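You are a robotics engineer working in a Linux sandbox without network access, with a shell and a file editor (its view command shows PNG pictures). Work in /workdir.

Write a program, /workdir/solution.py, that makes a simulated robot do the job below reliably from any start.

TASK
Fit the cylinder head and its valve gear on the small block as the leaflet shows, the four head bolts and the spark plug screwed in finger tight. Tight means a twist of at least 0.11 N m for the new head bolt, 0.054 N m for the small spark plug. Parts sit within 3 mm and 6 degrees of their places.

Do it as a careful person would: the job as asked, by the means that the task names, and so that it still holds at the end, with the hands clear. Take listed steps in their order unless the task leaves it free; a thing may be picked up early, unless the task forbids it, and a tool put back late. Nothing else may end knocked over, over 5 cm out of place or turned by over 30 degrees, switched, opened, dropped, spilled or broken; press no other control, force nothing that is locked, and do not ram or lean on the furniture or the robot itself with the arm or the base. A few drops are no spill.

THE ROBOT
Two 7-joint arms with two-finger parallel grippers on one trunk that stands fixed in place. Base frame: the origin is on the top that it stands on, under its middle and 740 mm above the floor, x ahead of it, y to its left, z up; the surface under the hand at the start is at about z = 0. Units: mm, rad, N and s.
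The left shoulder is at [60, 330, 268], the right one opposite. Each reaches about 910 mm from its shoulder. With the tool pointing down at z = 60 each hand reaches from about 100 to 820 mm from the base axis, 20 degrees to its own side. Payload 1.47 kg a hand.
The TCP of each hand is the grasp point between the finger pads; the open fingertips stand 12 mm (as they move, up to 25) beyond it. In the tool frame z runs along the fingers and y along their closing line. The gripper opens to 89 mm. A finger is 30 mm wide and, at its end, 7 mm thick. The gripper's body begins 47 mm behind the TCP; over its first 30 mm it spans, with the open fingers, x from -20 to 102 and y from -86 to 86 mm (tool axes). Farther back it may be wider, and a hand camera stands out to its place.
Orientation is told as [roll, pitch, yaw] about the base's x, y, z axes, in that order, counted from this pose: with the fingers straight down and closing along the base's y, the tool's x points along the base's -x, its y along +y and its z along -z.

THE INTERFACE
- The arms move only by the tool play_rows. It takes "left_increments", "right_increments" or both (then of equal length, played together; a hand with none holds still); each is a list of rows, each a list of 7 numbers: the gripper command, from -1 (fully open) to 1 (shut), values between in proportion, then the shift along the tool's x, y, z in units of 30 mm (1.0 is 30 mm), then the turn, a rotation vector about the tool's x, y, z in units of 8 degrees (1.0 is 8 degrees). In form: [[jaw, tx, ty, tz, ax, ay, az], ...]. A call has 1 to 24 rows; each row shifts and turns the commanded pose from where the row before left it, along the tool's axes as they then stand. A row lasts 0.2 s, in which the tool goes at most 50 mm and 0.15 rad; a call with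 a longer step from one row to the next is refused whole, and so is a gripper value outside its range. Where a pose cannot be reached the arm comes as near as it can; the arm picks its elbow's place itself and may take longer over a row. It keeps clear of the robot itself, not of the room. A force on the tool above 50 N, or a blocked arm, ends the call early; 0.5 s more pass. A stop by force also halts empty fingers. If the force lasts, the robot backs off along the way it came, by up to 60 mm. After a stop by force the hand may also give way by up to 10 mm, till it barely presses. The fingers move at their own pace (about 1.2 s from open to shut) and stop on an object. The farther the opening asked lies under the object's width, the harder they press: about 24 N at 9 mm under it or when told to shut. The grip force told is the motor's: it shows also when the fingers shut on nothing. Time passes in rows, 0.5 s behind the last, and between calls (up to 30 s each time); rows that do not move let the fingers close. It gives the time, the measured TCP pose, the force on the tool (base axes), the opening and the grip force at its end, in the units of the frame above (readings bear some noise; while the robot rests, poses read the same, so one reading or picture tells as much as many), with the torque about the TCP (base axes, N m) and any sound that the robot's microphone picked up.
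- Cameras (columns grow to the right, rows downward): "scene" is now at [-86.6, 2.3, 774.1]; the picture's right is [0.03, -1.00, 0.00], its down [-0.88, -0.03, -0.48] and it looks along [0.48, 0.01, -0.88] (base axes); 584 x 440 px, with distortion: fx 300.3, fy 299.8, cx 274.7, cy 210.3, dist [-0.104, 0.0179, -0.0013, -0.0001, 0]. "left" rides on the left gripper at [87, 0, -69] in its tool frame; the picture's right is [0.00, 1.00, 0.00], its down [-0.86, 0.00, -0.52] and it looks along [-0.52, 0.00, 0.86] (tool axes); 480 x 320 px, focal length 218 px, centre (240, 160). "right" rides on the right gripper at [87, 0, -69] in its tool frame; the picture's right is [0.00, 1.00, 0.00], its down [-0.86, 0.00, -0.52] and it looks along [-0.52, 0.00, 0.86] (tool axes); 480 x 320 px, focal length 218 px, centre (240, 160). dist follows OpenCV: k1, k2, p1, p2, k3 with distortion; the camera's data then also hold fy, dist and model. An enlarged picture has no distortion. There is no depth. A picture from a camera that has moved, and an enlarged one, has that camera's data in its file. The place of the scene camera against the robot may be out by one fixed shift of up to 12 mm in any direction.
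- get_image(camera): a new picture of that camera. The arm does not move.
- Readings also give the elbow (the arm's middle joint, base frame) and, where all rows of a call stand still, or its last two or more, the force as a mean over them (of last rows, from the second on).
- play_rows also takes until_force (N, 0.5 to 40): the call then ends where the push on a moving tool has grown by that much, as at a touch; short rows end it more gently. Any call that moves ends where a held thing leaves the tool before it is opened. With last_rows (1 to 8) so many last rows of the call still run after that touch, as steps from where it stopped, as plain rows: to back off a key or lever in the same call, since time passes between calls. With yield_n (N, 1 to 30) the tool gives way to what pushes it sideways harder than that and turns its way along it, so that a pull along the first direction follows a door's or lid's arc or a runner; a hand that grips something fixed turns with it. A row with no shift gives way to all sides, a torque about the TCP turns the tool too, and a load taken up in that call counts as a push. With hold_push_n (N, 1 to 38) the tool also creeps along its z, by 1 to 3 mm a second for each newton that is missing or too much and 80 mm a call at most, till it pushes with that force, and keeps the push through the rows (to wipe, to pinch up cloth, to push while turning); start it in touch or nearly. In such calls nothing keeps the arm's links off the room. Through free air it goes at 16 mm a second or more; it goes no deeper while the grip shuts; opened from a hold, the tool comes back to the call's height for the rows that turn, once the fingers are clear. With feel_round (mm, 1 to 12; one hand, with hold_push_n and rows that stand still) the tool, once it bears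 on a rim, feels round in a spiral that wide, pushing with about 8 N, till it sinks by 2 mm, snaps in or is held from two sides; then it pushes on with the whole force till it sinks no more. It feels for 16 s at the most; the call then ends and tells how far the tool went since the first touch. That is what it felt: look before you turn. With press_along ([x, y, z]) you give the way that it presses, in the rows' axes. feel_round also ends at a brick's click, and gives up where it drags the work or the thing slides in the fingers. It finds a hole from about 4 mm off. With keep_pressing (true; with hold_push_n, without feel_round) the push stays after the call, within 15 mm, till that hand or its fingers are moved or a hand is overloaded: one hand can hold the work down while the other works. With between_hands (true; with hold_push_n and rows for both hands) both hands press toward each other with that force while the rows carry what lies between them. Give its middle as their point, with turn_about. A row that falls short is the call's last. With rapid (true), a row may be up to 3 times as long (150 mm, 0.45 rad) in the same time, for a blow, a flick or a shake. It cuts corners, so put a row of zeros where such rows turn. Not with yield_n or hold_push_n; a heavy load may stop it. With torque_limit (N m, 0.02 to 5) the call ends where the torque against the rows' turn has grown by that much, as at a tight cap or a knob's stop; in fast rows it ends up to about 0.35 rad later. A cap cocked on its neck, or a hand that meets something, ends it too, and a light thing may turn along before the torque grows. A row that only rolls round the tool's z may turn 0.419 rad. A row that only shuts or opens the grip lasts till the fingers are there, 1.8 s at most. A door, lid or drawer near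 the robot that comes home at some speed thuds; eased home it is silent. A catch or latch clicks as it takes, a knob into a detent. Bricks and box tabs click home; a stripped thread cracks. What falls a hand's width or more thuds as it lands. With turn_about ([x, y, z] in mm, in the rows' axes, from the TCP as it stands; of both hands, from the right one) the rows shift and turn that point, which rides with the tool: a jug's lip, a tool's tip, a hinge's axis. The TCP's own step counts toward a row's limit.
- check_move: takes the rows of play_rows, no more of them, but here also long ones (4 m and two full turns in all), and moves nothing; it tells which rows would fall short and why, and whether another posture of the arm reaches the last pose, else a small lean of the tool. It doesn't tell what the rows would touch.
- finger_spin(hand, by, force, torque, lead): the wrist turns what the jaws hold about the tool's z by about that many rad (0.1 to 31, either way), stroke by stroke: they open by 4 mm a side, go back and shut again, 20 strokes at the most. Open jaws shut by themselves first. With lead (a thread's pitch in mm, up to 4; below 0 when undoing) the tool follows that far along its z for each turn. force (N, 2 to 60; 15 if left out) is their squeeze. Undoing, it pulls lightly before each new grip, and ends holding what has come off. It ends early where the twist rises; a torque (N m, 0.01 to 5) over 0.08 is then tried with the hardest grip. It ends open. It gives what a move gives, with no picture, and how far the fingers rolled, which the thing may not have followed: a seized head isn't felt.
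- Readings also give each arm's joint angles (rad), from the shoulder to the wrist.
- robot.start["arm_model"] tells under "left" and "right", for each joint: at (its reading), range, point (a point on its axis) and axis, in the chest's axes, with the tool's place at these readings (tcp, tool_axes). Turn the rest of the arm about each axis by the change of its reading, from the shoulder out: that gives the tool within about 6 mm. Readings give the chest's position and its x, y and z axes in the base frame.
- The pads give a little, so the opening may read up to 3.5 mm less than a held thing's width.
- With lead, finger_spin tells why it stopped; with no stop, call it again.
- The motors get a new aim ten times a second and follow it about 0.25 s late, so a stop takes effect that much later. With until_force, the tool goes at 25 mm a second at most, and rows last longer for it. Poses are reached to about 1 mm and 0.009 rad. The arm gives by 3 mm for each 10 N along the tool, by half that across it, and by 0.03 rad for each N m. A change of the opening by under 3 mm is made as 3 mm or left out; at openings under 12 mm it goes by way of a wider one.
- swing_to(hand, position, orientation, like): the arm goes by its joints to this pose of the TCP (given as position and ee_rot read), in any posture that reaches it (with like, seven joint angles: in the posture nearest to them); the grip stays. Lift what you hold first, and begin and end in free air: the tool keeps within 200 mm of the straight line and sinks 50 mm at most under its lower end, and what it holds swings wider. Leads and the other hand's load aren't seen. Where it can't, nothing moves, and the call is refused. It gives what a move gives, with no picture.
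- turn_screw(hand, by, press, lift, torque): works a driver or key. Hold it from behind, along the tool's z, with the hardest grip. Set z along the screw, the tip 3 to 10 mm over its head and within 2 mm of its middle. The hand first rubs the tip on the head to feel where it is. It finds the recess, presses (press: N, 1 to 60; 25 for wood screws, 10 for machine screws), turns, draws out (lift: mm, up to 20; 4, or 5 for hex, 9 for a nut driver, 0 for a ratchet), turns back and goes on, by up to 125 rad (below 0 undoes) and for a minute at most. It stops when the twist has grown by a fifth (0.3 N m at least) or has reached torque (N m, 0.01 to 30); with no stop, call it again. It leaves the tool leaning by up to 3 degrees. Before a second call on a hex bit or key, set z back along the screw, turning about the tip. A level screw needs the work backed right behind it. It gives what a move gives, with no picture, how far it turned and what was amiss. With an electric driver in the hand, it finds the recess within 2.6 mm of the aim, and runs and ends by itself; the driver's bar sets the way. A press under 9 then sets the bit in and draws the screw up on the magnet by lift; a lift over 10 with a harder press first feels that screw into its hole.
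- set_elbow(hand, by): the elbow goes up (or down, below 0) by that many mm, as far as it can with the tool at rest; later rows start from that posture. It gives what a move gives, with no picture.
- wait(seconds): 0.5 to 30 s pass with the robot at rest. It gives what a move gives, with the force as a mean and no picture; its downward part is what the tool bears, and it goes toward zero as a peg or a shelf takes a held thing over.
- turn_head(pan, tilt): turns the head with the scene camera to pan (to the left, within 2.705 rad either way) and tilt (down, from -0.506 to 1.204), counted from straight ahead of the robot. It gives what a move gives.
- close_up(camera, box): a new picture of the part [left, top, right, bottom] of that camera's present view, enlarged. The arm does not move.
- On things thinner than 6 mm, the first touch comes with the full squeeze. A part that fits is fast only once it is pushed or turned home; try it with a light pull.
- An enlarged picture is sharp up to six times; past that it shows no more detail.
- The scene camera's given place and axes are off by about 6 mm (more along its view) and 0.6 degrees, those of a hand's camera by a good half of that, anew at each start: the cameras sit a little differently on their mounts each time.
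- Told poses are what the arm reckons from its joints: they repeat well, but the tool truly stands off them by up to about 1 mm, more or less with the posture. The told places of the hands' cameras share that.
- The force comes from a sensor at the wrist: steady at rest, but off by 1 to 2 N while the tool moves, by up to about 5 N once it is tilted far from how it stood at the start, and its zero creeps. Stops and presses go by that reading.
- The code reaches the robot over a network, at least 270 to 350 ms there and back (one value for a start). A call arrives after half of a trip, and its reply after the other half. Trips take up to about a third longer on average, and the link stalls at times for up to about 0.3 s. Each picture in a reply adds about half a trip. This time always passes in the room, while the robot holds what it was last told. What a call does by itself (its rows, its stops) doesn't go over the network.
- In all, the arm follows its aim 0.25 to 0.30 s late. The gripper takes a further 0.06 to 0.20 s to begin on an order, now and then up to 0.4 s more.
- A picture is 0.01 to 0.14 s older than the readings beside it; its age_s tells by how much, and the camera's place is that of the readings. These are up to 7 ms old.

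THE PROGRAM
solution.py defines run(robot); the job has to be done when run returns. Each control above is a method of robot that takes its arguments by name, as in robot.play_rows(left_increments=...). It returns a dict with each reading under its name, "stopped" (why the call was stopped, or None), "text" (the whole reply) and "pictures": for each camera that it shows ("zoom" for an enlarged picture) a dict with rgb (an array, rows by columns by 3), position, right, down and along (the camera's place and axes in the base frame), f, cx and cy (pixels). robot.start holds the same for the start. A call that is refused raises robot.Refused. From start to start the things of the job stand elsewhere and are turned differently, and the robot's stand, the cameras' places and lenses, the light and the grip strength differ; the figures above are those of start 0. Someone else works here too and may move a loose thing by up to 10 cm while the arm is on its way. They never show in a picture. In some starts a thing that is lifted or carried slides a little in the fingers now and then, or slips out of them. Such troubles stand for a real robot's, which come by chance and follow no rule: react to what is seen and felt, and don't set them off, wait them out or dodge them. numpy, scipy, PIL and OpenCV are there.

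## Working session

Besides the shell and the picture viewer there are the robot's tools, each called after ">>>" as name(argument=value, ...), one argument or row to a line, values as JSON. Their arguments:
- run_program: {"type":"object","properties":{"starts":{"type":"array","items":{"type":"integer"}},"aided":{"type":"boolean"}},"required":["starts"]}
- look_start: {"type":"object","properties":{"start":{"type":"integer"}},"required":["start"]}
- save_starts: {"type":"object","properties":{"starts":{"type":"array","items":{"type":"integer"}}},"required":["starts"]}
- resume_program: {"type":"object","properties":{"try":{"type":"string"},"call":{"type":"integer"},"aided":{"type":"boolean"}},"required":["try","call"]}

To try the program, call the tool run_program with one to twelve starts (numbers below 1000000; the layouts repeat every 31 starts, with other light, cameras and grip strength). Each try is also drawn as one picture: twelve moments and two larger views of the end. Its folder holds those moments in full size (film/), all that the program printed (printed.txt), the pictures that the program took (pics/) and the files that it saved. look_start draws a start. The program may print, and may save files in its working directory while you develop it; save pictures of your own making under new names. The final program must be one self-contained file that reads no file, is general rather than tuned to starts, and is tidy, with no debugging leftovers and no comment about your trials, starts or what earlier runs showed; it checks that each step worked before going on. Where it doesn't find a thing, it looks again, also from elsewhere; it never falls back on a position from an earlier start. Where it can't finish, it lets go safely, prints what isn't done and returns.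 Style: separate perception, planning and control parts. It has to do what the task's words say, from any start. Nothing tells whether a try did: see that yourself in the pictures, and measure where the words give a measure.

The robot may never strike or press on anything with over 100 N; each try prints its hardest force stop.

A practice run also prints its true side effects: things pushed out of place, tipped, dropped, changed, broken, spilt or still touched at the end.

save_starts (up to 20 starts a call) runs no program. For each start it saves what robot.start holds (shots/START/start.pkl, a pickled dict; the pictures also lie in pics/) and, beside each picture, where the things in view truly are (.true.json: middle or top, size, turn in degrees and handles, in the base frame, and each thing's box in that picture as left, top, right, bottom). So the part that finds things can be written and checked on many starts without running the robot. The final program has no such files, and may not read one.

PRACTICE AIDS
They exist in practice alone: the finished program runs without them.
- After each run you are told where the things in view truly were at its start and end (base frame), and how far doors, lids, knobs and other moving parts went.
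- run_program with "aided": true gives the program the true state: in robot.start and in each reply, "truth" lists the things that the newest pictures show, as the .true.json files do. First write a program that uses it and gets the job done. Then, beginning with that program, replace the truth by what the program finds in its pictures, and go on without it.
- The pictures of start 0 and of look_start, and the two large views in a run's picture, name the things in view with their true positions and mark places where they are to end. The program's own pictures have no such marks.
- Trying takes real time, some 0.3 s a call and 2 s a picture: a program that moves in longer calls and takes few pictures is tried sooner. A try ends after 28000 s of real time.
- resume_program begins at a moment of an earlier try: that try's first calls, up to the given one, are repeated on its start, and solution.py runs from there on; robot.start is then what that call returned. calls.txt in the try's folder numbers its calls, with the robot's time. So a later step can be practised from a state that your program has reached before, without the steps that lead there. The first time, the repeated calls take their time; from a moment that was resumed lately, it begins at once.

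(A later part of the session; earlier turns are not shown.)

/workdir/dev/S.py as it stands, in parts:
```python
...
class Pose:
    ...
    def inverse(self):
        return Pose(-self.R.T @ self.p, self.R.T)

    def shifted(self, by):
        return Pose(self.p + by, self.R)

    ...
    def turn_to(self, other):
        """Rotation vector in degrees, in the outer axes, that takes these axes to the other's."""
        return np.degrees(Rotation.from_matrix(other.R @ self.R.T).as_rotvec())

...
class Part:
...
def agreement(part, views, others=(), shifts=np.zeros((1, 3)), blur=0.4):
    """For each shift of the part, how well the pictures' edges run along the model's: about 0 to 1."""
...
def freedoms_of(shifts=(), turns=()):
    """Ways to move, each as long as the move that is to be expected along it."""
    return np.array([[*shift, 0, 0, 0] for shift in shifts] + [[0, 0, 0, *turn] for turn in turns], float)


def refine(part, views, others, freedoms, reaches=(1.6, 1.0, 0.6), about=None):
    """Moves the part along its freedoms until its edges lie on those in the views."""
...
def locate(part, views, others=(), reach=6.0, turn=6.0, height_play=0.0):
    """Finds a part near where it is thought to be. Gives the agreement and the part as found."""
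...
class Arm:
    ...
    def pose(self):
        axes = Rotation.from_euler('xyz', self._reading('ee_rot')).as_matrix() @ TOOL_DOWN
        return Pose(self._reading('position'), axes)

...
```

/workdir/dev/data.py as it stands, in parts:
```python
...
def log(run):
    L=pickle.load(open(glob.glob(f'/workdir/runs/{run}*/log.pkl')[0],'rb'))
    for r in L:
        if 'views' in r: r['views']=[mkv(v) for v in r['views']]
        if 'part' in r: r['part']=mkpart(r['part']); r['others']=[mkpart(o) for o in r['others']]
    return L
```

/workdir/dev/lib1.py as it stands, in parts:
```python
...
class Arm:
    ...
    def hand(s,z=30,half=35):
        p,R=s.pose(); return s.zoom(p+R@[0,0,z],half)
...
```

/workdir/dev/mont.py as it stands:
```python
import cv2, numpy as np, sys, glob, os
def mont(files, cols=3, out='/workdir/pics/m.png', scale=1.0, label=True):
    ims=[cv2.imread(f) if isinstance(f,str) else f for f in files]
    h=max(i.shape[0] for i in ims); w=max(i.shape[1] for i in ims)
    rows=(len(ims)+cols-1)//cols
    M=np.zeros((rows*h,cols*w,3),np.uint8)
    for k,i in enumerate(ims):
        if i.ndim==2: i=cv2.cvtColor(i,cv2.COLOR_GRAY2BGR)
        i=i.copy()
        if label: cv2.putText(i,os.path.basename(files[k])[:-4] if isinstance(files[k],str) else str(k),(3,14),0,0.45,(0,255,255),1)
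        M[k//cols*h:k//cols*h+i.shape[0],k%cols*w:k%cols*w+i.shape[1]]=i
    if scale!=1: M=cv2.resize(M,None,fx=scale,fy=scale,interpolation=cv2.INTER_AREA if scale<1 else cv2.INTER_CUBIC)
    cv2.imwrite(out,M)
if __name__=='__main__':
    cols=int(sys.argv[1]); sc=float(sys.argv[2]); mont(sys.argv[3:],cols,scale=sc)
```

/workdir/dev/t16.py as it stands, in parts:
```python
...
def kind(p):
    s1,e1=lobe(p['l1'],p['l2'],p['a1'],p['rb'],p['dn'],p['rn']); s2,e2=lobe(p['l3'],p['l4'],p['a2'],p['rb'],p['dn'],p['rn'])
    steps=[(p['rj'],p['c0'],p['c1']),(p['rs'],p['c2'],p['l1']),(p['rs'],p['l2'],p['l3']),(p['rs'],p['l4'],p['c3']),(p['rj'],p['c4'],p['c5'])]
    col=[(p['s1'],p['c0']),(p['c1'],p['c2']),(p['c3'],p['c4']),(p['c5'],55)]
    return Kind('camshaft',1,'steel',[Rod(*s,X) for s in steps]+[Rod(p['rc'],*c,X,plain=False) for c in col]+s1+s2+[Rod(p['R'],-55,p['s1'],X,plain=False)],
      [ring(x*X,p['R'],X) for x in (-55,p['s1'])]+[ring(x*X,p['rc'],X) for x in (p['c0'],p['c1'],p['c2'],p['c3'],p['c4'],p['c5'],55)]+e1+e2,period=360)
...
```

View /workdir/pics/m.png

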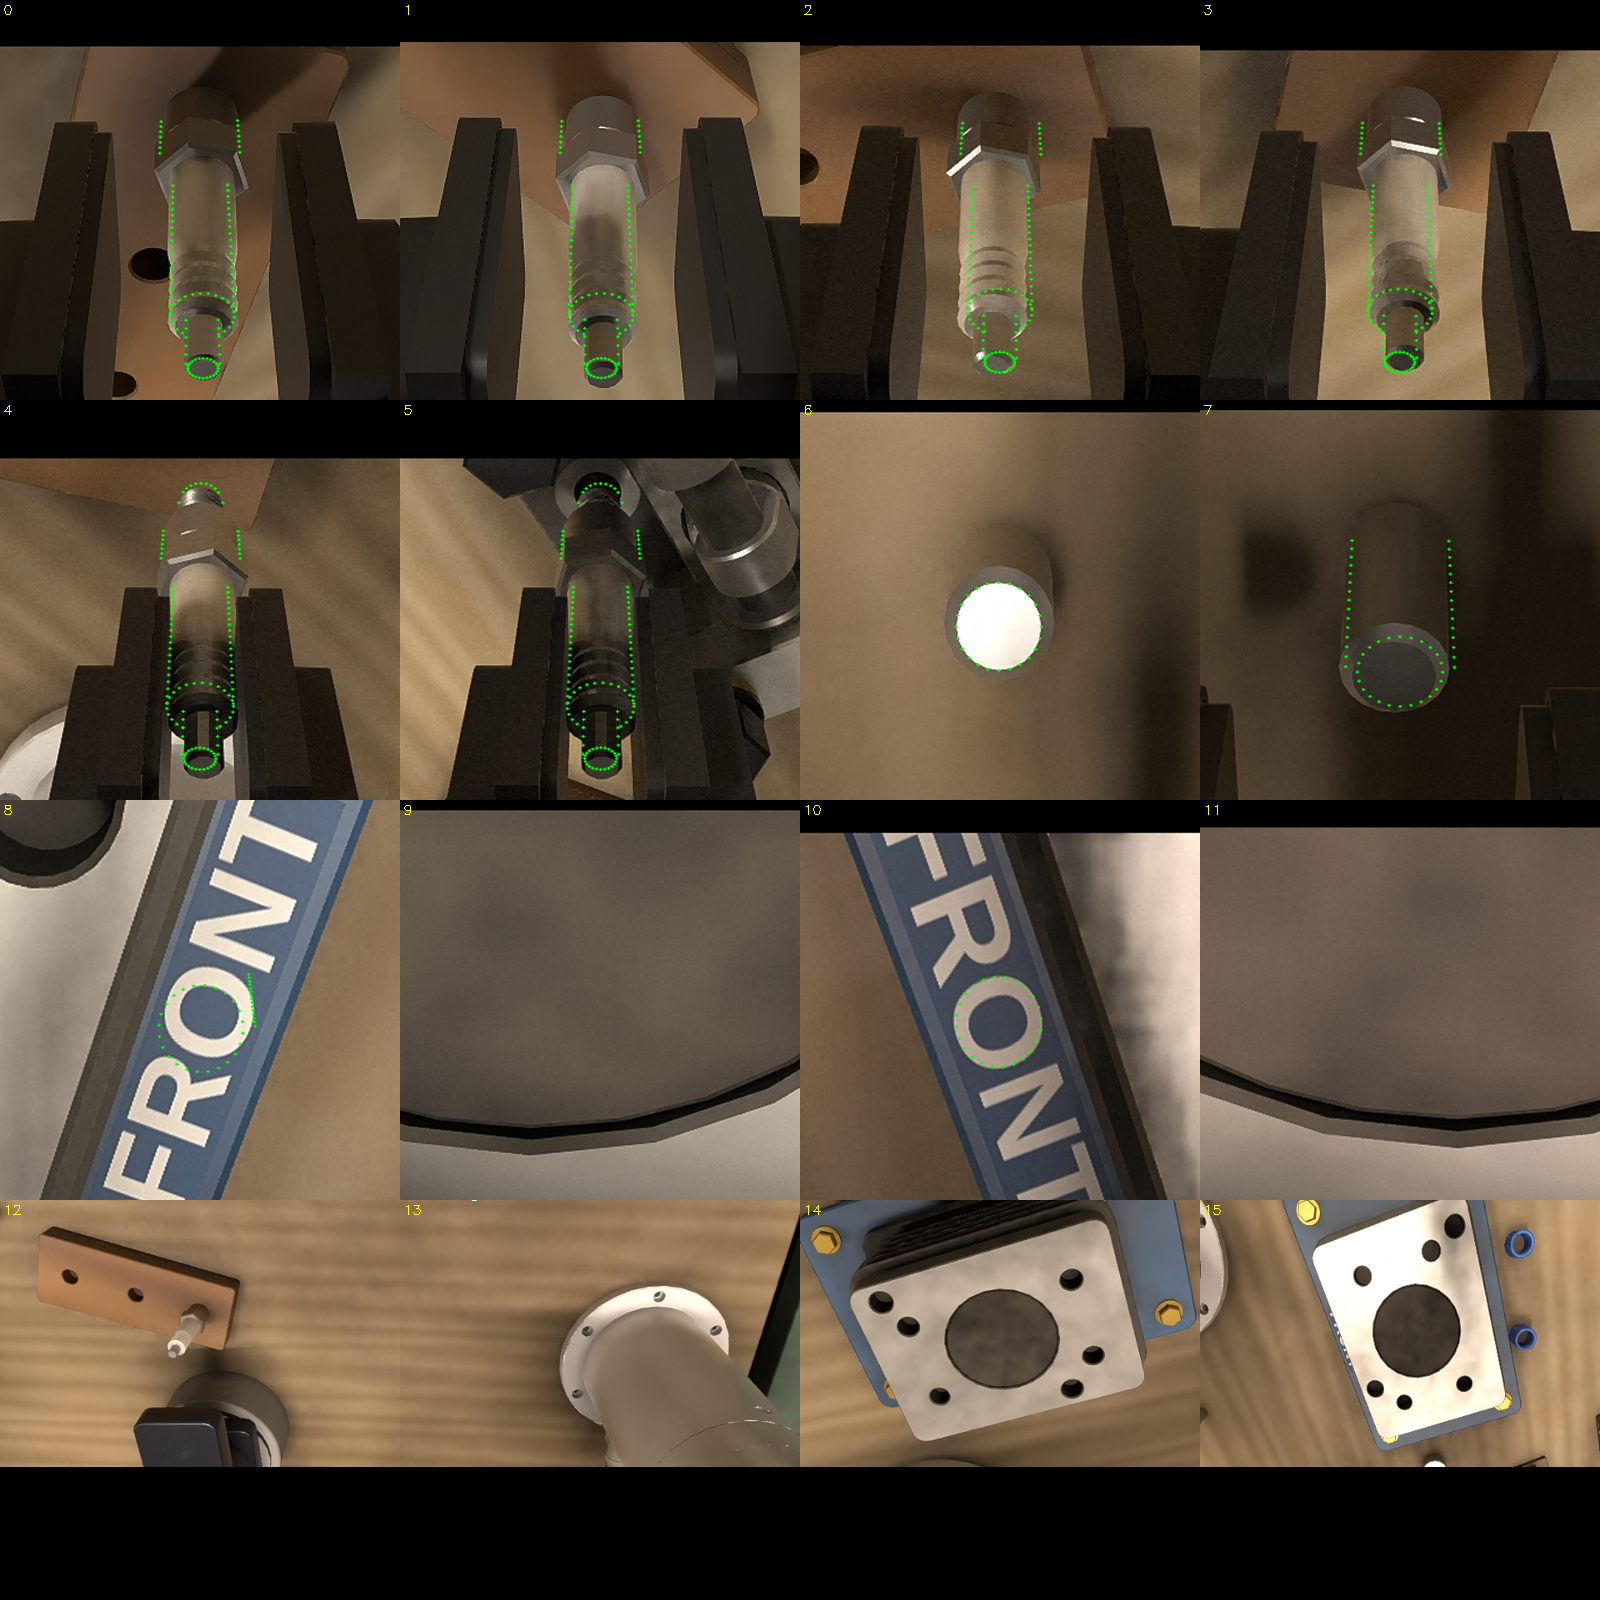

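```bash
cd /workdir && cat > dev/t20.py <<'E'
from data import *
from S import X,Y,Z,Part,Pose
for run in sys.argv[1:]:
    L=log(run); print(run)
    print(' head:',' '.join(f"{r['side'][0]}{o.pose.p[0]:.1f},{o.pose.p[1]:.1f},{o.pose.yaw:.1f}" for r in L if r['what']=='placed' for o in r['others'] if o.kind.name=='head' and o.pose.p[2]>50))
    row=''
    for r in L:
        if 'views' not in r: continue
        p=r['part']; v=r['views']
        if r['what']=='hover':
            a=[S.agreement(p,[x],r['others'])[0] for x in v]
            sc,q=S.locate(p,v,r['others'],3,3,3); h=v[-1].hand.pose; d=h.R.T@(q.middle-p.middle)
            row=f"{p.kind.name:8s} {r['side'][0]} a{a[0]:.2f} {S.locate(p,v[-1:],r['others'],2.5,3)[0]:.2f} joint{sc:.2f} d{d.round(1)}"
        elif r['what'] in('gripped','lifted','entry'):
            h=v[0].hand.pose
            if r['what']=='gripped': p=Part(p.kind,p.pose.shifted(h.R[:,1]*(h.R[:,1]@(h.p-p.middle))*(p.kind.radius<50)))
            fr=S.freedoms_of([3*h.R[:,0],1*h.R[:,1]],[3*h.R[:,1]])
            q=S.refine(p,v,r['others'],fr,about=h(20*Z)); d=h.R.T@(q.pose(p.pose.inverse()(h(20*Z)))-h(20*Z))
            row+=f" | {S.agreement(q,v,r['others'])[0]:.2f} x{d[0]:5.1f} y{d[1]:4.1f} p{(h.R.T@p.pose.turn_to(q.pose))[1]:4.1f}"
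            if r['what']=='entry': print(row)
E
time python3 dev/t20.py 020 021_start4 021_start2
```

```text
020
 head: r335.5,-18.6,-90.0 r335.5,-19.5,-89.7 r335.7,-19.8,-89.8 r335.4,-19.4,-89.8 l335.9,-20.0,-89.7 l335.4,-20.2,-89.7 l334.6,-19.7,-89.5 l334.5,-19.4,-89.4 l335.3,-19.3,-89.4 l335.1,-19.5,-89.4 l334.5,-19.6,-89.3 l334.6,-19.4,-89.5 r334.9,-19.1,-89.4 r334.8,-19.3,-89.3 r334.8,-19.2,-89.1 l334.6,-19.6,-89.6
dowel    l a0.98 0.91 joint0.93 d[ 0.1 -0.2 -0.4] | 0.77 x -1.0 y 0.2 p-0.5 | 0.80 x -0.8 y 0.7 p 0.1 | 0.76 x -1.1 y 1.0 p 1.2
dowel    l a0.96 0.75 joint0.76 d[-0.1 -0.2  0.6] | 0.36 x -0.4 y 0.5 p 0.9 | 0.63 x  1.0 y 0.0 p-17.2 | 0.73 x -2.0 y 0.6 p-0.8
gasket   l a0.94 0.92 joint0.93 d[ 0.1  0.  -0.2] | 0.84 x  0.4 y 0.2 p-0.6 | 0.81 x  0.3 y-0.1 p-0.8 | 0.85 x  0.0 y 0.3 p-0.9
head     r a0.88 0.80 joint0.85 d[ 0.1  0.2 -0.5] | 0.68 x -0.1 y-0.5 p-0.1 | 0.66 x -0.1 y-0.4 p 0.1 | 0.73 x -0.7 y-0.0 p-0.6
spring   r a0.81 0.82 joint0.80 d[-0.2  0.   0.4] | 0.63 x -0.3 y-0.0 p-1.8 | 0.58 x -0.0 y-0.3 p-2.8 | 0.64 x -0.3 y-0.1 p-1.8
spring   r a0.88 0.79 joint0.83 d[-0.  -0.  -0.3] | 0.58 x -0.2 y-0.2 p-2.8 | 0.62 x -0.1 y-0.1 p-2.7 | 0.58 x -0.5 y 0.1 p 0.1
tappet   r a0.98 0.79 joint0.87 d[ 0.4  0.1 -1.8] | 0.59 x -1.3 y-0.3 p-1.1 | 0.68 x -0.8 y 0.0 p-4.6 | 0.58 x -1.1 y-0.1 p-5.3
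tappet   r a0.98 0.70 joint0.84 d[ 0.2  0.  -1. ] | 0.78 x -0.7 y-0.3 p-1.1 | 0.76 x  0.0 y-0.1 p-4.0 | 0.61 x -0.9 y 0.2 p-0.8
camshaft l a0.53 0.52 joint0.55 d[ 0.2  0.  -1. ] | 0.51 x -3.9 y-0.6 p14.8 | 0.56 x  0.1 y-0.4 p-0.6 | 0.41 x  0.8 y-0.2 p 0.1
cap      l a0.98 0.95 joint0.96 d[ 0.1 -0.1 -0.6] | 0.93 x -0.7 y 0.3 p 1.0 | 0.94 x -0.3 y 0.6 p 0.7 | 0.95 x -0.2 y 0.1 p 0.9
cap      l a0.98 0.92 joint0.95 d[ 0.   0.1 -0.1] | 0.82 x -0.8 y-0.1 p-2.9 | 0.82 x -0.9 y 0.1 p 1.0 | 0.78 x  1.5 y 0.2 p 2.3
washer   l a0.98 0.97 joint0.97 d[ 0.   0.1 -0.7] | 0.92 x -1.1 y 0.4 p 2.5 | 0.82 x -0.8 y 0.6 p 2.5 | 0.69 x -1.1 y 0.5 p 2.3
washer   l a0.98 0.75 joint0.86 d[ 0.1  0.1 -0.4] | 0.63 x -0.9 y 0.0 p 0.9 | 0.85 x -1.2 y 0.4 p 2.3 | 0.79 x -0.9 y 0.5 p-0.2
washer   l a0.98 0.82 joint0.90 d[ 0.  -0.1 -0.2] | 0.80 x -1.0 y 0.1 p 0.7 | 0.74 x -0.6 y 0.2 p 1.9 | 0.77 x -0.8 y 0.0 p 0.2
washer   l a0.98 0.98 joint0.97 d[-0.4  0.1  0.5] | 0.87 x -0.8 y 0.3 p 2.5 | 0.78 x -0.9 y 0.4 p 2.6 | 0.76 x -1.3 y-0.1 p 2.8
bolt     l a0.81 0.80 joint0.85 d[-0.3  0.1  0.5] | 0.71 x -0.1 y-0.2 p 0.3 | 0.85 x -0.2 y-0.4 p-0.1 | 0.63 x  0.9 y 0.2 p-0.3
bolt     r a0.75 0.80 joint0.82 d[-0.  -0.1  0.2] | 0.74 x -0.0 y-0.1 p-1.0 | 0.85 x  0.7 y 0.1 p-0.3 | 0.80 x  0.2 y 0.5 p-0.0
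bolt     r a0.81 0.78 joint0.79 d[-0.1  0.1  0.1] | 0.66 x  0.2 y-0.2 p-1.1 | 0.84 x  0.4 y 0.6 p-0.8 | 0.70 x -0.1 y 0.3 p-0.4
bolt     r a0.82 0.80 joint0.82 d[-0.  -0.1  0.5] | 0.66 x  0.0 y 0.2 p-0.5 | 0.88 x -0.0 y-0.2 p-0.5 | 0.82 x  0.3 y 0.3 p-0.7
plug     l a0.73 0.57 joint0.66 d[ 0.3  0.1 -1.5] | 0.52 x -1.1 y 0.3 p-0.8 | 0.51 x -0.5 y 0.6 p 0.6 | 0.52 x -0.9 y 0.3 p 0.5
021_start4
 head: l285.4,-68.0,-89.9 l285.5,-67.9,-90.0 r286.0,-67.9,-89.8 r286.0,-67.7,-89.9 l286.3,-67.4,-90.0 l286.5,-67.3,-89.8 l286.6,-67.4,-89.6 l285.8,-67.8,-89.3 l285.7,-68.0,-89.9 l285.9,-67.9,-89.8 r286.0,-68.1,-89.8 r285.8,-67.9,-89.7 r285.6,-68.0,-89.7 r285.7,-68.2,-89.6 r285.6,-68.4,-89.5
dowel    l a0.86 0.67 joint0.75 d[ 0.2  0.2 -0.7] | 0.71 x -1.0 y-0.0 p 0.4 | 0.75 x -1.0 y-0.6 p 1.3 | 0.70 x -1.2 y-0.3 p 1.5
dowel    l a0.80 0.66 joint0.71 d[ 0.4  0.2 -2.1] | 0.69 x -1.3 y-0.6 p 0.6 | 0.64 x -1.2 y-0.5 p 0.5 | 0.71 x -1.1 y-0.7 p 0.6
gasket   l a0.95 0.93 joint0.94 d[ 0.  -0.  -0.6] | 0.87 x -0.3 y-0.6 p-0.4 | 0.70 x -1.0 y 0.2 p-0.9 | 0.78 x -0.7 y 0.3 p-0.6
head     l a0.81 0.68 joint0.89 d[-0.3  0.1  2. ] | 0.56 x  0.2 y 0.0 p-1.1 | 0.53 x  0.4 y 0.0 p-1.0 | 0.53 x  0.1 y 0.2 p-1.1
spring   l a0.93 0.84 joint0.87 d[-0.1 -0.   0.1] | 0.58 x  0.1 y-0.4 p-2.9 | 0.55 x  0.2 y-0.1 p 3.8 | 0.51 x  0.1 y 0.2 p 3.2
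spring   l a0.94 0.84 joint0.85 d[-0.1  0.1 -0.2] | 0.59 x -0.3 y 0.1 p-3.7 | 0.61 x -0.2 y-0.0 p-3.9 | 0.50 x -0.9 y-0.1 p-3.5
tappet   r a0.99 0.69 joint0.80 d[ 0.2  0.1 -1.3] | 0.65 x -0.9 y 0.4 p-0.7 | 0.68 x -0.2 y 0.4 p-4.9 | 0.77 x -1.8 y-0.2 p-1.3
tappet   r a0.99 0.64 joint0.72 d[ 0.2  0.1 -0.8] | 0.80 x -0.9 y 0.4 p-0.8 | 0.75 x  0.1 y 0.2 p-4.2 | 0.70 x -0.3 y 0.2 p-0.7
camshaft l a0.52 0.50 joint0.50 d[ 0.2  0.2 -0.9] | 0.47 x -3.9 y-0.4 p21.2 | 0.51 x -2.0 y 0.1 p13.5 | 0.27 x  0.3 y-0.1 p-0.1
cap      l a0.97 0.98 joint0.95 d[ 0.2  0.2 -1.1] | 0.93 x -1.1 y-0.0 p 0.8 | 0.91 x -0.4 y 0.0 p 1.1 | 0.90 x -0.7 y-0.1 p 1.2
cap      l a0.94 0.94 joint0.91 d[ 0.3  0.2 -1.3] | 0.88 x -1.3 y 0.8 p-2.2 | 0.88 x -1.7 y 1.3 p 0.8 | 0.95 x -1.9 y 0.0 p 1.2
washer   l a0.98 0.96 joint0.97 d[ 0.  -0.  -0.4] | 0.85 x -1.0 y-0.6 p 2.7 | 0.88 x -1.1 y-0.0 p 2.9 | 0.68 x  0.3 y-0.1 p-0.5
washer   l a0.98 0.82 joint0.89 d[-0.1  0.3  0. ] | 0.73 x -0.4 y-0.3 p-0.7 | 0.80 x -0.3 y-0.4 p 3.1 | 0.77 x  0.6 y 0.2 p 0.1
washer   l a0.98 0.98 joint0.95 d[-0.4  0.1  0.2] | 0.89 x -1.1 y-0.1 p 2.9 | 0.85 x -0.7 y-0.1 p 2.9 | 0.74 x  0.2 y 0.5 p-0.1
washer   r a0.98 0.94 joint0.95 d[ 0.   0.1 -0.5] | 0.80 x -0.7 y 0.3 p 2.9 | 0.79 x -1.0 y 0.8 p 2.8 | 0.64 x  0.4 y 0.5 p-7.1
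bolt     r a0.85 0.81 joint0.84 d[-0.1  0.1  0.6] | 0.66 x  1.1 y-0.2 p-1.1 | 0.87 x  0.4 y-0.4 p-0.4 | 0.53 x -0.0 y-0.0 p-0.5
bolt     r a0.80 0.81 joint0.82 d[0.  0.1 0.4] | 0.71 x  0.4 y 0.2 p-0.6 | 0.87 x  0.6 y 0.1 p-0.4 | 0.67 x  0.1 y 0.8 p-0.2
bolt     r a0.86 0.80 joint0.83 d[-0.   0.1  0.3] | 0.70 x  0.2 y 0.5 p-0.7 | 0.88 x  0.2 y 0.0 p-0.3 | 0.74 x -0.5 y 0.4 p-0.0
bolt     r a0.86 0.81 joint0.85 d[-0.1  0.1  0.7] | 0.71 x  0.3 y 0.6 p-0.8 | 0.86 x  0.6 y 0.1 p-0.5 | 0.74 x -0.4 y 1.1 p-0.4
021_start2
 head: r334.8,180.5,-89.7 l334.2,180.2,-90.2 l334.1,180.2,-90.1 l334.1,180.2,-90.2 l334.8,180.5,-90.2 l334.1,180.3,-90.2 l333.8,179.9,-90.5 l334.9,180.7,-90.2 l334.5,180.9,-90.2 l334.6,180.9,-90.3
dowel    l a0.99 0.79 joint0.84 d[ 0.3 -0.2 -1.7] | 0.79 x -1.2 y-1.1 p 0.3 | 0.77 x -0.9 y-0.9 p 0.1 | 0.85 x -1.2 y-0.5 p 0.3
dowel    l a0.99 0.69 joint0.78 d[ 0.3  0.3 -1.3] | 0.88 x -1.2 y-0.5 p-0.1 | 0.84 x -1.2 y-0.5 p 0.1 | 0.83 x -1.0 y-0.9 p 0.6
gasket   l a0.93 0.94 joint0.95 d[ 0.3 -0.1 -0.5] | 0.83 x  0.0 y-0.6 p-0.6 | 0.87 x  0.0 y-0.9 p-0.3 | 0.89 x -0.4 y-0.5 p-0.2
head     r a0.92 0.84 joint0.86 d[-0.   0.1 -0.6] | 0.72 x  0.1 y 0.5 p-0.1 | 0.70 x -0.1 y-0.2 p-0.2 | 0.77 x  0.1 y-0.5 p-0.3
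spring   r a0.94 0.85 joint0.88 d[-0.3  0.2  0.7] | 0.68 x  0.2 y-0.2 p-4.8 | 0.69 x  0.4 y 0.1 p-4.8 | 0.60 x -0.1 y-0.5 p-4.2
spring   l a0.91 0.77 joint0.79 d[-0.3  0.1  0.3] | 0.59 x -0.2 y-0.8 p-3.8 | 0.72 x -0.1 y-0.3 p-4.3 | 0.59 x -0.5 y-0.4 p-4.7
tappet   l a0.99 0.85 joint0.91 d[ 0.2  0.1 -1.1] | 0.81 x -0.7 y-1.0 p-1.0 | 0.74 x -0.8 y-0.4 p-1.3 | 0.81 x -0.9 y-0.8 p-1.3
tappet   l a0.99 0.76 joint0.86 d[ 0.3 -0.  -1.5] | 0.65 x -0.6 y-0.2 p-1.0 | 0.62 x -1.1 y 0.0 p-1.4 | 0.50 x -0.4 y-0.5 p-0.9
camshaft l a0.52 0.54 joint0.58 d[ 0.2 -0.1 -1.5] | 0.53 x -5.0 y-0.1 p17.6 | 0.60 x -3.1 y-0.7 p12.0 | 0.56 x -0.2 y-1.0 p-0.4
cap      l a0.97 0.95 joint0.95 d[ 0.1 -0.  -0.8] | 0.88 x -0.8 y-0.7 p 1.0 | 0.87 x -0.6 y-1.0 p 1.3 | 0.94 x -1.2 y-0.9 p 1.2
cap      l a0.97 0.96 joint0.95 d[-0.1  0.  -0.8] | 0.92 x -0.9 y-0.4 p 1.2 | 0.90 x -1.0 y 0.1 p 0.9 | 0.94 x -1.4 y-0.6 p 0.7
washer   l a0.98 0.97 joint0.96 d[-0.4 -0.   0.3] | 0.84 x -0.9 y-0.6 p 2.6 | 0.67 x -0.9 y-0.5 p 2.5 | 0.74 x -1.3 y-0.0 p 1.6
washer   l a0.98 0.97 joint0.97 d[ 0.1 -0.  -0.8] | 0.89 x -1.7 y-0.9 p 2.2 | 0.61 x -1.6 y-0.6 p 2.1 | 0.76 x  0.4 y-0.7 p-0.4
washer   l a0.97 0.97 joint0.93 d[-0.4  0.  -0.1] | 0.90 x -1.1 y-0.9 p 2.3 | 0.68 x -1.2 y-1.0 p 2.1 | 0.79 x -0.1 y-0.6 p-0.8
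real	0m16.117s
user	0m15.645s
sys	0m0.370s
```

```bash
cd /workdir; ls; ls src dev; wc -l src/*.py; cat src/a_geometry.py src/b0_robot.py src/b1_kit.py
```

```text
dev
log.txt
pics
runs
shots
solution.py
src
start0
dev:
S.py
data.py
e1.py
e10.py
e11.py
e12.py
e13.py
e14.py
e2.py
e3.py
e4.py
e5.py
e6.py
e7.py
e8.py
e9.py
lib0.py
lib1.py
mont.py
off.py
t1.py
t10.py
t11.py
t12.py
t13.py
t14.py
t15.py
t16.py
t17.py
t18.py
t19.py
t2.py
t20.py
t3.py
t4.py
t5.py
t6.py
t7.py
t8.py
t9.py
t9b.py
x_collect.py
x_log.py
x_study.py

src:
a_geometry.py
b0_robot.py
b1_kit.py
c1_view.py
c2_fit.py
c3_search.py
c4_scene.py
d_plan.py
e_control.py
f_job.py
   95 src/a_geometry.py
   22 src/b0_robot.py
  217 src/b1_kit.py
  123 src/c1_view.py
  124 src/c2_fit.py
  118 src/c3_search.py
   98 src/c4_scene.py
  232 src/d_plan.py
  165 src/e_control.py
  296 src/f_job.py
 1490 total
"""Fits the cylinder head and its valve gear on the block.

The file has five parts: geometry, the kit, perception, planning, control, and the job that ties
them together. Lengths are in mm and angles in degrees unless a name says otherwise.
"""
from dataclasses import dataclass
from functools import lru_cache
from itertools import islice, product

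import cv2
import numpy as np
from scipy import ndimage
from scipy.optimize import least_squares
from scipy.spatial.transform import Rotation


# ----------------------------------------------------------------------------------------------
# Geometry
# ----------------------------------------------------------------------------------------------

X, Y, Z = np.eye(3)
TOOL_DOWN = np.diag([-1.0, 1.0, -1.0])


def rotation(axis, angle):
    return Rotation.from_rotvec(np.radians(angle) * np.asarray(axis, float)).as_matrix()


def heading(angle):
    return np.array([np.cos(np.radians(angle)), np.sin(np.radians(angle)), 0.0])


def bearing(vector):
    return float(np.degrees(np.arctan2(vector[1], vector[0])))


def wrap(angle, period=360.0):
    return (angle + period / 2) % period - period / 2


def unit(vectors):
    return vectors / np.maximum(np.linalg.norm(vectors, axis=-1, keepdims=True), 1e-9)


def apart(a, b):
    """Level distance between two points."""
    return float(np.hypot(a[0] - b[0], a[1] - b[1]))


class Pose:
    """A rigid placement: origin p and axes R (columns)."""

    def __init__(self, p=(0, 0, 0), R=None):
        self.p = np.array(p, float)
        self.R = np.eye(3) if R is None else np.array(R, float)

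    @classmethod
    def level(cls, p, yaw=0.0):
        return cls(p, rotation(Z, yaw))

    @classmethod
    def tool(cls, p, yaw):
        """A tool that points straight down."""
        return cls(p, rotation(Z, yaw) @ TOOL_DOWN)

    def __call__(self, points):
        return np.asarray(points, float) @ self.R.T + self.p

    def __matmul__(self, other):
        return Pose(self(other.p), self.R @ other.R)

    def inverse(self):
        return Pose(-self.R.T @ self.p, self.R.T)

    def shifted(self, by):
        return Pose(self.p + by, self.R)

    def turned(self, axis, angle, about=None):
        about, turn = self.p if about is None else about, rotation(axis, angle)
        return Pose(about + turn @ (self.p - about), turn @ self.R)

    def turn_to(self, other):
        """Rotation vector in degrees, in the outer axes, that takes these axes to the other's."""
        return np.degrees(Rotation.from_matrix(other.R @ self.R.T).as_rotvec())

    @property
    def tilt(self):
        """Angle between the own z and the vertical line."""
        return float(np.degrees(np.arccos(min(1.0, abs(self.R[2, 2])))))

    @property
    def yaw(self):
        """Yaw of a part, or of a tool, once its lean is taken out."""
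        R = self.R @ TOOL_DOWN if self.R[2, 2] < 0 else self.R
        return bearing([R[0, 0] + R[1, 1], R[1, 0] - R[0, 1]])


# ----------------------------------------------------------------------------------------------
# What is known beforehand: the robot and the kit
# ----------------------------------------------------------------------------------------------

SIDE_SIGN = {'left': 1, 'right': -1}
SHOULDER = {side: np.array([60.0, 330.0 * sign, 0.0]) for side, sign in SIDE_SIGN.items()}
ROBOT_FEET = [(np.zeros(3), 50.0)] + [(shoulder, 63.0) for shoulder in SHOULDER.values()]
FULL_OPENING = 88.7
HAND_FOCAL = 218.0
HAND_CAMERA = Pose((87, 0, -69), np.transpose([[0, 1, 0], [-0.856, 0, -0.517], [-0.517, 0, 0.856]]))


def fingertip(width):
    """How far the fingertips stand beyond the TCP at this opening; the fingers swing on 55 mm links."""
    return float(np.sqrt(55 ** 2 - (width / 2 - 8.9) ** 2) - 30.04)


def wrist_twist(side, tool):
    """The wrist's turn from the middle of its range, where the camera is on the side away from the shoulder."""
    return wrap(tool.yaw - bearing(tool.p - SHOULDER[side]) - 180)


def line(a, b):
    """Rows of (point, tangent) along a straight edge."""
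    a, b = np.array(a, float), np.array(b, float)
    count = max(3, int(np.linalg.norm(b - a) / 1.6))
    shares = (np.arange(count)[:, None] + 0.5) / count
    return np.stack([a + shares * (b - a), np.tile(unit(b - a), (count, 1))], 1)


def ring(centre, radius, axis=Z):
    angles = np.linspace(0, 2 * np.pi, int(np.clip(5 * radius, 24, 64)), endpoint=False)[:, None]
    outward = np.cos(angles) * np.cross(axis, Y) + np.sin(angles) * Y
    return np.stack([centre + radius * outward, np.cross(axis, outward)], 1)


def border(x, y, z, corner=0.5):
    """The sides of a level rectangle that spans these ranges, without its rounded corners."""
    return np.vstack([line((x[0] + corner, at, z), (x[1] - corner, at, z)) for at in y]
                     + [line((at, y[0] + corner, z), (at, y[1] - corner, z)) for at in x])


def hexagon(z, radius):
    """A level hexagon with corners on the y axis."""
    corners = [radius * heading(angle) + z * Z for angle in range(30, 391, 60)]
    return np.vstack([line(a, b) for a, b in zip(corners, corners[1:])])


class Box:
    SKIN = 0.35

    def __init__(self, x, y, z):
        self.low, self.high = np.transpose([x, y, z]).astype(float)
        self.corners = np.array([(a, b, c) for a in x for b in y for c in z], float)

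    def _excess(self, points):
        return np.maximum(self.low - points, points - self.high)

    def distance(self, points):
        """The mm from each point to the surface; below 0 inside."""
        excess = self._excess(points)
        return np.linalg.norm(np.maximum(excess, 0), axis=-1) + np.minimum(excess.max(-1), 0)

    def surface(self, pitch):
        steps = [np.linspace(a, b, int(np.ceil((b - a) / pitch)) + 1) for a, b in zip(self.low, self.high)]
        points = np.stack(np.meshgrid(*steps), -1).reshape(-1, 3)
        return points[Box._excess(self, points).max(1) > -1e-6]

    def span(self, starts, ways):
        """Where rays enter and leave what lies under the skin."""
        meets = (np.array([[self.low + self.SKIN], [self.high - self.SKIN]]) - starts) / (ways + 1e-9)
        return meets.min(0).max(1), meets.max(0).min(1)

    def outline(self, eye):
        return []


class Rod(Box):
    """A cylinder along an axis, between two stations on it. A `plain` one has a smooth wall."""

    def __init__(self, radius, first, last, axis=Z, centre=(0, 0, 0), plain=True):
        self.radius, self.axis, self.plain = radius, axis, plain
        self.ends = np.array([centre + first * axis, centre + last * axis], float)
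        super().__init__(*(self.ends + radius * np.outer([-1, 1], 1 - axis)).T)
        self.corners = np.vstack([ring(end, radius, axis)[::2, 0] for end in self.ends])

    def _excess(self, points):
        radial = np.linalg.norm((points - self.ends[0]) * (1 - self.axis), axis=-1) - self.radius
        return np.stack([radial, super()._excess(points) @ self.axis], -1)

    def span(self, starts, ways):
        enters, leaves = super().span(starts, ways)
        starts, ways = (starts - self.ends[0]) * (1 - self.axis), ways * (1 - self.axis)
        a, b = (ways ** 2).sum(1) + 1e-9, (starts * ways).sum(1)
        root = np.sqrt(np.maximum(b ** 2 - a * ((starts ** 2).sum(1) - (self.radius - self.SKIN) ** 2), 0))
        return np.maximum(enters, (-b - root) / a), np.minimum(leaves, (-b + root) / a)

    def outline(self, eye):
        """The two lines along which the wall turns away from an eye."""
        across = np.cross(self.axis, unit(eye - self.ends.mean(0)))
        if not self.plain or np.linalg.norm(across) < 0.2:
            return []
        return [line(*(self.ends + side * self.radius * unit(across))) for side in (-1, 1)]


@dataclass(eq=False)
class Kind:
    """A kind of part in its own frame, in which z is up when the part is fitted."""
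    name: str
    count: int
    material: str
    solids: list                    # its bulk, the piece that it is first known by ahead of the others
    edges: list                     # its sharp edges
    period: float = 0.0             # the turn about z that leaves it alike; 0 for any
    stand: float = 0.0              # the height of the rack that it is laid out on
    laid_out: tuple = (Pose(),)     # its usual poses over the bench

    def __post_init__(self):
        self.edges = np.vstack(self.edges)
        self.corners = np.vstack([solid.corners for solid in self.solids])
        self.middle = (self.corners.min(0) + self.corners.max(0)) / 2
        self.radius = float(np.linalg.norm(self.corners - self.middle, axis=1).max())


DECK = 80.0
BOLT_HOLES = [(-38, 20), (38, -20), (38, 20), (-38, -20)]
DOWEL_HOLES = [(-45, 35), (24, -35)]
BORES = [(-14, 0), (14, 0)]
PLUG_HOLE = (0, -27)
TOWER_TOPS = [(x, y) for x in ((-46.75, -29.25), (29.25, 46.75)) for y in ((-28, -8), (8, 28))]
SHAFT_STEPS = [(8, -46.5, -25), (6.5, -23.5, -16.5), (6.5, -6, 12), (6.5, 22, 29), (8, 31, 52)]
COLLARS = [(-49, -46.5), (-25, -23.5), (29, 31), (52, 55)]
LOBES = [(-16.5, -6), (12, 22)]
PLATE = Box((-98, 98), (-64, 64), (0, 6))

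BLOCK = Kind(
    'block', 1, 'plate',
    [PLATE, Box((-62, 62), (-47, 47), (6, DECK))] + [Rod(9, 6, 14, centre=(x, y, 0), plain=False) for x in (-85, 85) for y in (-50, 50)],
    [border((-59, 59), (-44, 44), DECK, 6), ring((0, 0, DECK), 26)]
    + [ring((*at, DECK), 5.1) for at in BOLT_HOLES] + [ring((*at, DECK), 5.5) for at in DOWEL_HOLES],
    period=360)
DOWEL = Kind('dowel', 2, 'steel', [Rod(5, 0, 24)], [ring(24 * Z, 3.9), ring(0 * Z, 3.9)])
GASKET = Kind(
    'gasket', 1, 'orange', [Box((-59, 59), (-44, 44), (0, 2))],
    [border((-59, 59), (-44, 44), 2, 6), ring(2 * Z, 26)]
    + [ring((*at, 2), 5.1) for at in BOLT_HOLES] + [ring((*at, 2), 6) for at in DOWEL_HOLES],
    period=360, stand=6, laid_out=(Pose(14 * Z),))
HEAD = Kind(
    'head', 1, 'steel',
    [Box((-59, 59), (-44, 44), (0, 20)), Box((-30, 30), (-15, 15), (19, 31))]
    + [Box(x, y, (19, 46)) for x, y in TOWER_TOPS] + [Box(x, (-9, 9), (19, 37)) for x, _ in TOWER_TOPS[::2]],
    [border((-59, 59), (-44, 44), 20, 6), ring((*PLUG_HOLE, 20), 5.4)]
    + [ring((*at, 20), 6) for at in DOWEL_HOLES] + [ring((*at, 31), 11.9) for at in BORES]
    + [ring((*at, 46), 5.1) for at in BOLT_HOLES] + [border(x, y, 46) for x, y in TOWER_TOPS],
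    period=360)
SPRING = Kind('spring', 2, 'blue', [Rod(8.5, 1, 21)], [ring(21 * Z, 8.5), ring(21 * Z, 6), ring(Z, 8.5)])
TAPPET = Kind('tappet', 2, 'steel', [Rod(11, 0, 16.5)], [ring(16.5 * Z, 10.4)])
CAMSHAFT = Kind(
    'camshaft', 1, 'steel',
    [Rod(*step, X) for step in SHAFT_STEPS] + [Rod(10.3, *ends, X, plain=False) for ends in COLLARS]
    + [Rod(8.3, *ends, X, plain=False) for ends in LOBES] + [Rod(22, -55, -49, X, plain=False)],
    [ring(x * X, 22, X) for x in (-55, -49)] + [ring(x * X, 10.3, X) for x in (-25, -23.5, 29, 31, 52, 55)]
    + [ring(x * X, 8.3, X) for ends in LOBES for x in ends],
    period=360, stand=16, laid_out=(Pose(16.6 * Z, rotation(Y, 7.3)), Pose(26 * Z)))
CAP = Kind('cap', 2, 'steel', [Box((-8.75, 8.75), (-28, 28), (0, 14))],
           [border((-8.75, 8.75), (-28, 28), 14), ring((0, -20, 14), 5.1), ring((0, 20, 14), 5.1)], period=180)
WASHER = Kind('washer', 4, 'brass', [Rod(9, 0, 3, plain=False)], [ring(3 * Z, 9), ring(3 * Z, 5)],
              stand=10, laid_out=(Pose(14 * Z),))
BOLT = Kind('bolt', 4, 'steel', [Rod(7, 75, 85, plain=False), Rod(9, 73, 75, plain=False), Rod(4, 0, 73)],
            [hexagon(85, 8.05), ring(74 * Z, 9), ring(0 * Z, 3.6)],
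            period=60, stand=42, laid_out=(Pose(6 * Z),))
PLUG = Kind('plug', 1, 'steel', [Rod(5.2, 32, 64), Rod(2.6, 64, 74), Rod(8, 24, 32, plain=False), Rod(8, 12, 24), Rod(5, 0, 12)],
            [ring(74 * Z, 2.3), ring(64 * Z, 5.2), ring(0 * Z, 4.6)],
            stand=18, laid_out=(Pose(6 * Z),))
LOOSE_KINDS = (HEAD, GASKET, CAMSHAFT, CAP, TAPPET, SPRING, WASHER, BOLT, PLUG, DOWEL)


@dataclass(eq=False)
class Part:
    kind: Kind
    pose: Pose

    @property
    def middle(self):
        return self.pose(self.kind.middle)

    @property
    def period(self):
        """The turn about the vertical that leaves it alike; 0 for any."""
        return 360 if self.pose.tilt > 30 else self.kind.period

    @property
    def on_stand(self):
        usual = self.kind.laid_out[-1].p[2]
        return self.kind.stand > 0 and self.pose.R[2, 2] > 0.9 and abs(self.pose.p[2] - usual) < 4

    def outline(self, eye):
        """Points and tangents of its edges and round walls for an eye, leaving out what is sunk in its rack."""
        own_eye = self.pose.inverse()(eye)
        rows = np.vstack([self.kind.edges] + [row for solid in self.kind.solids for row in solid.outline(own_eye)])
        points, tangents = self.pose(rows[:, 0]), rows[:, 1] @ self.pose.R.T
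        above = (points[:, 2] > self.kind.stand) | (not self.on_stand)
        return points[above], tangents[above]

    def hides(self, points, eye):
        inverse = self.pose.inverse()
        starts = inverse(points)
        spans = [solid.span(starts, unit(inverse(eye) - starts)) for solid in self.kind.solids]
        return np.any([leaves > np.maximum(enters, 0) for enters, leaves in spans], 0)

    def distance(self, points):
        own = self.pose.inverse()(points)
        return np.min([solid.distance(own) for solid in self.kind.solids], 0)

    def moved(self, by):
        return Part(self.kind, by @ self.pose)


@lru_cache(maxsize=None)
def fingers(width):
    """The fingers and their links at this opening, in the tool's frame."""
    tip, half = fingertip(width), width / 2
    pieces = [(15, half, half + 7, tip - 9, tip), (15, half, half + 13.5, tip - 45, tip - 8),
              (17, half, half + 28, -48, tip - 44), (20, 0, half + 48, -77, -47)]
    solids = [Box((-x, x), sorted((sign * a, sign * b)), z) for x, a, b, *z in pieces for sign in (-1, 1)]
    return Kind('fingers', 1, '', solids, [np.zeros((0, 2, 3))])


HAND_BODY = [Box((-37, 37), (-50, 50), (-130, -65)), Box((-55, -33), (-30, 30), (-125, -80)),
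             Box((37, 106), (-24, 24), (-100, -60))]


@lru_cache(maxsize=None)
def hand_points(width):
    """Points all over the hand at this opening, in the tool's frame."""
    solids = fingers(width).solids
    return np.vstack([solid.surface(7.5) for solid in solids[:4]] + [solid.surface(20) for solid in solids[4:] + HAND_BODY])
```

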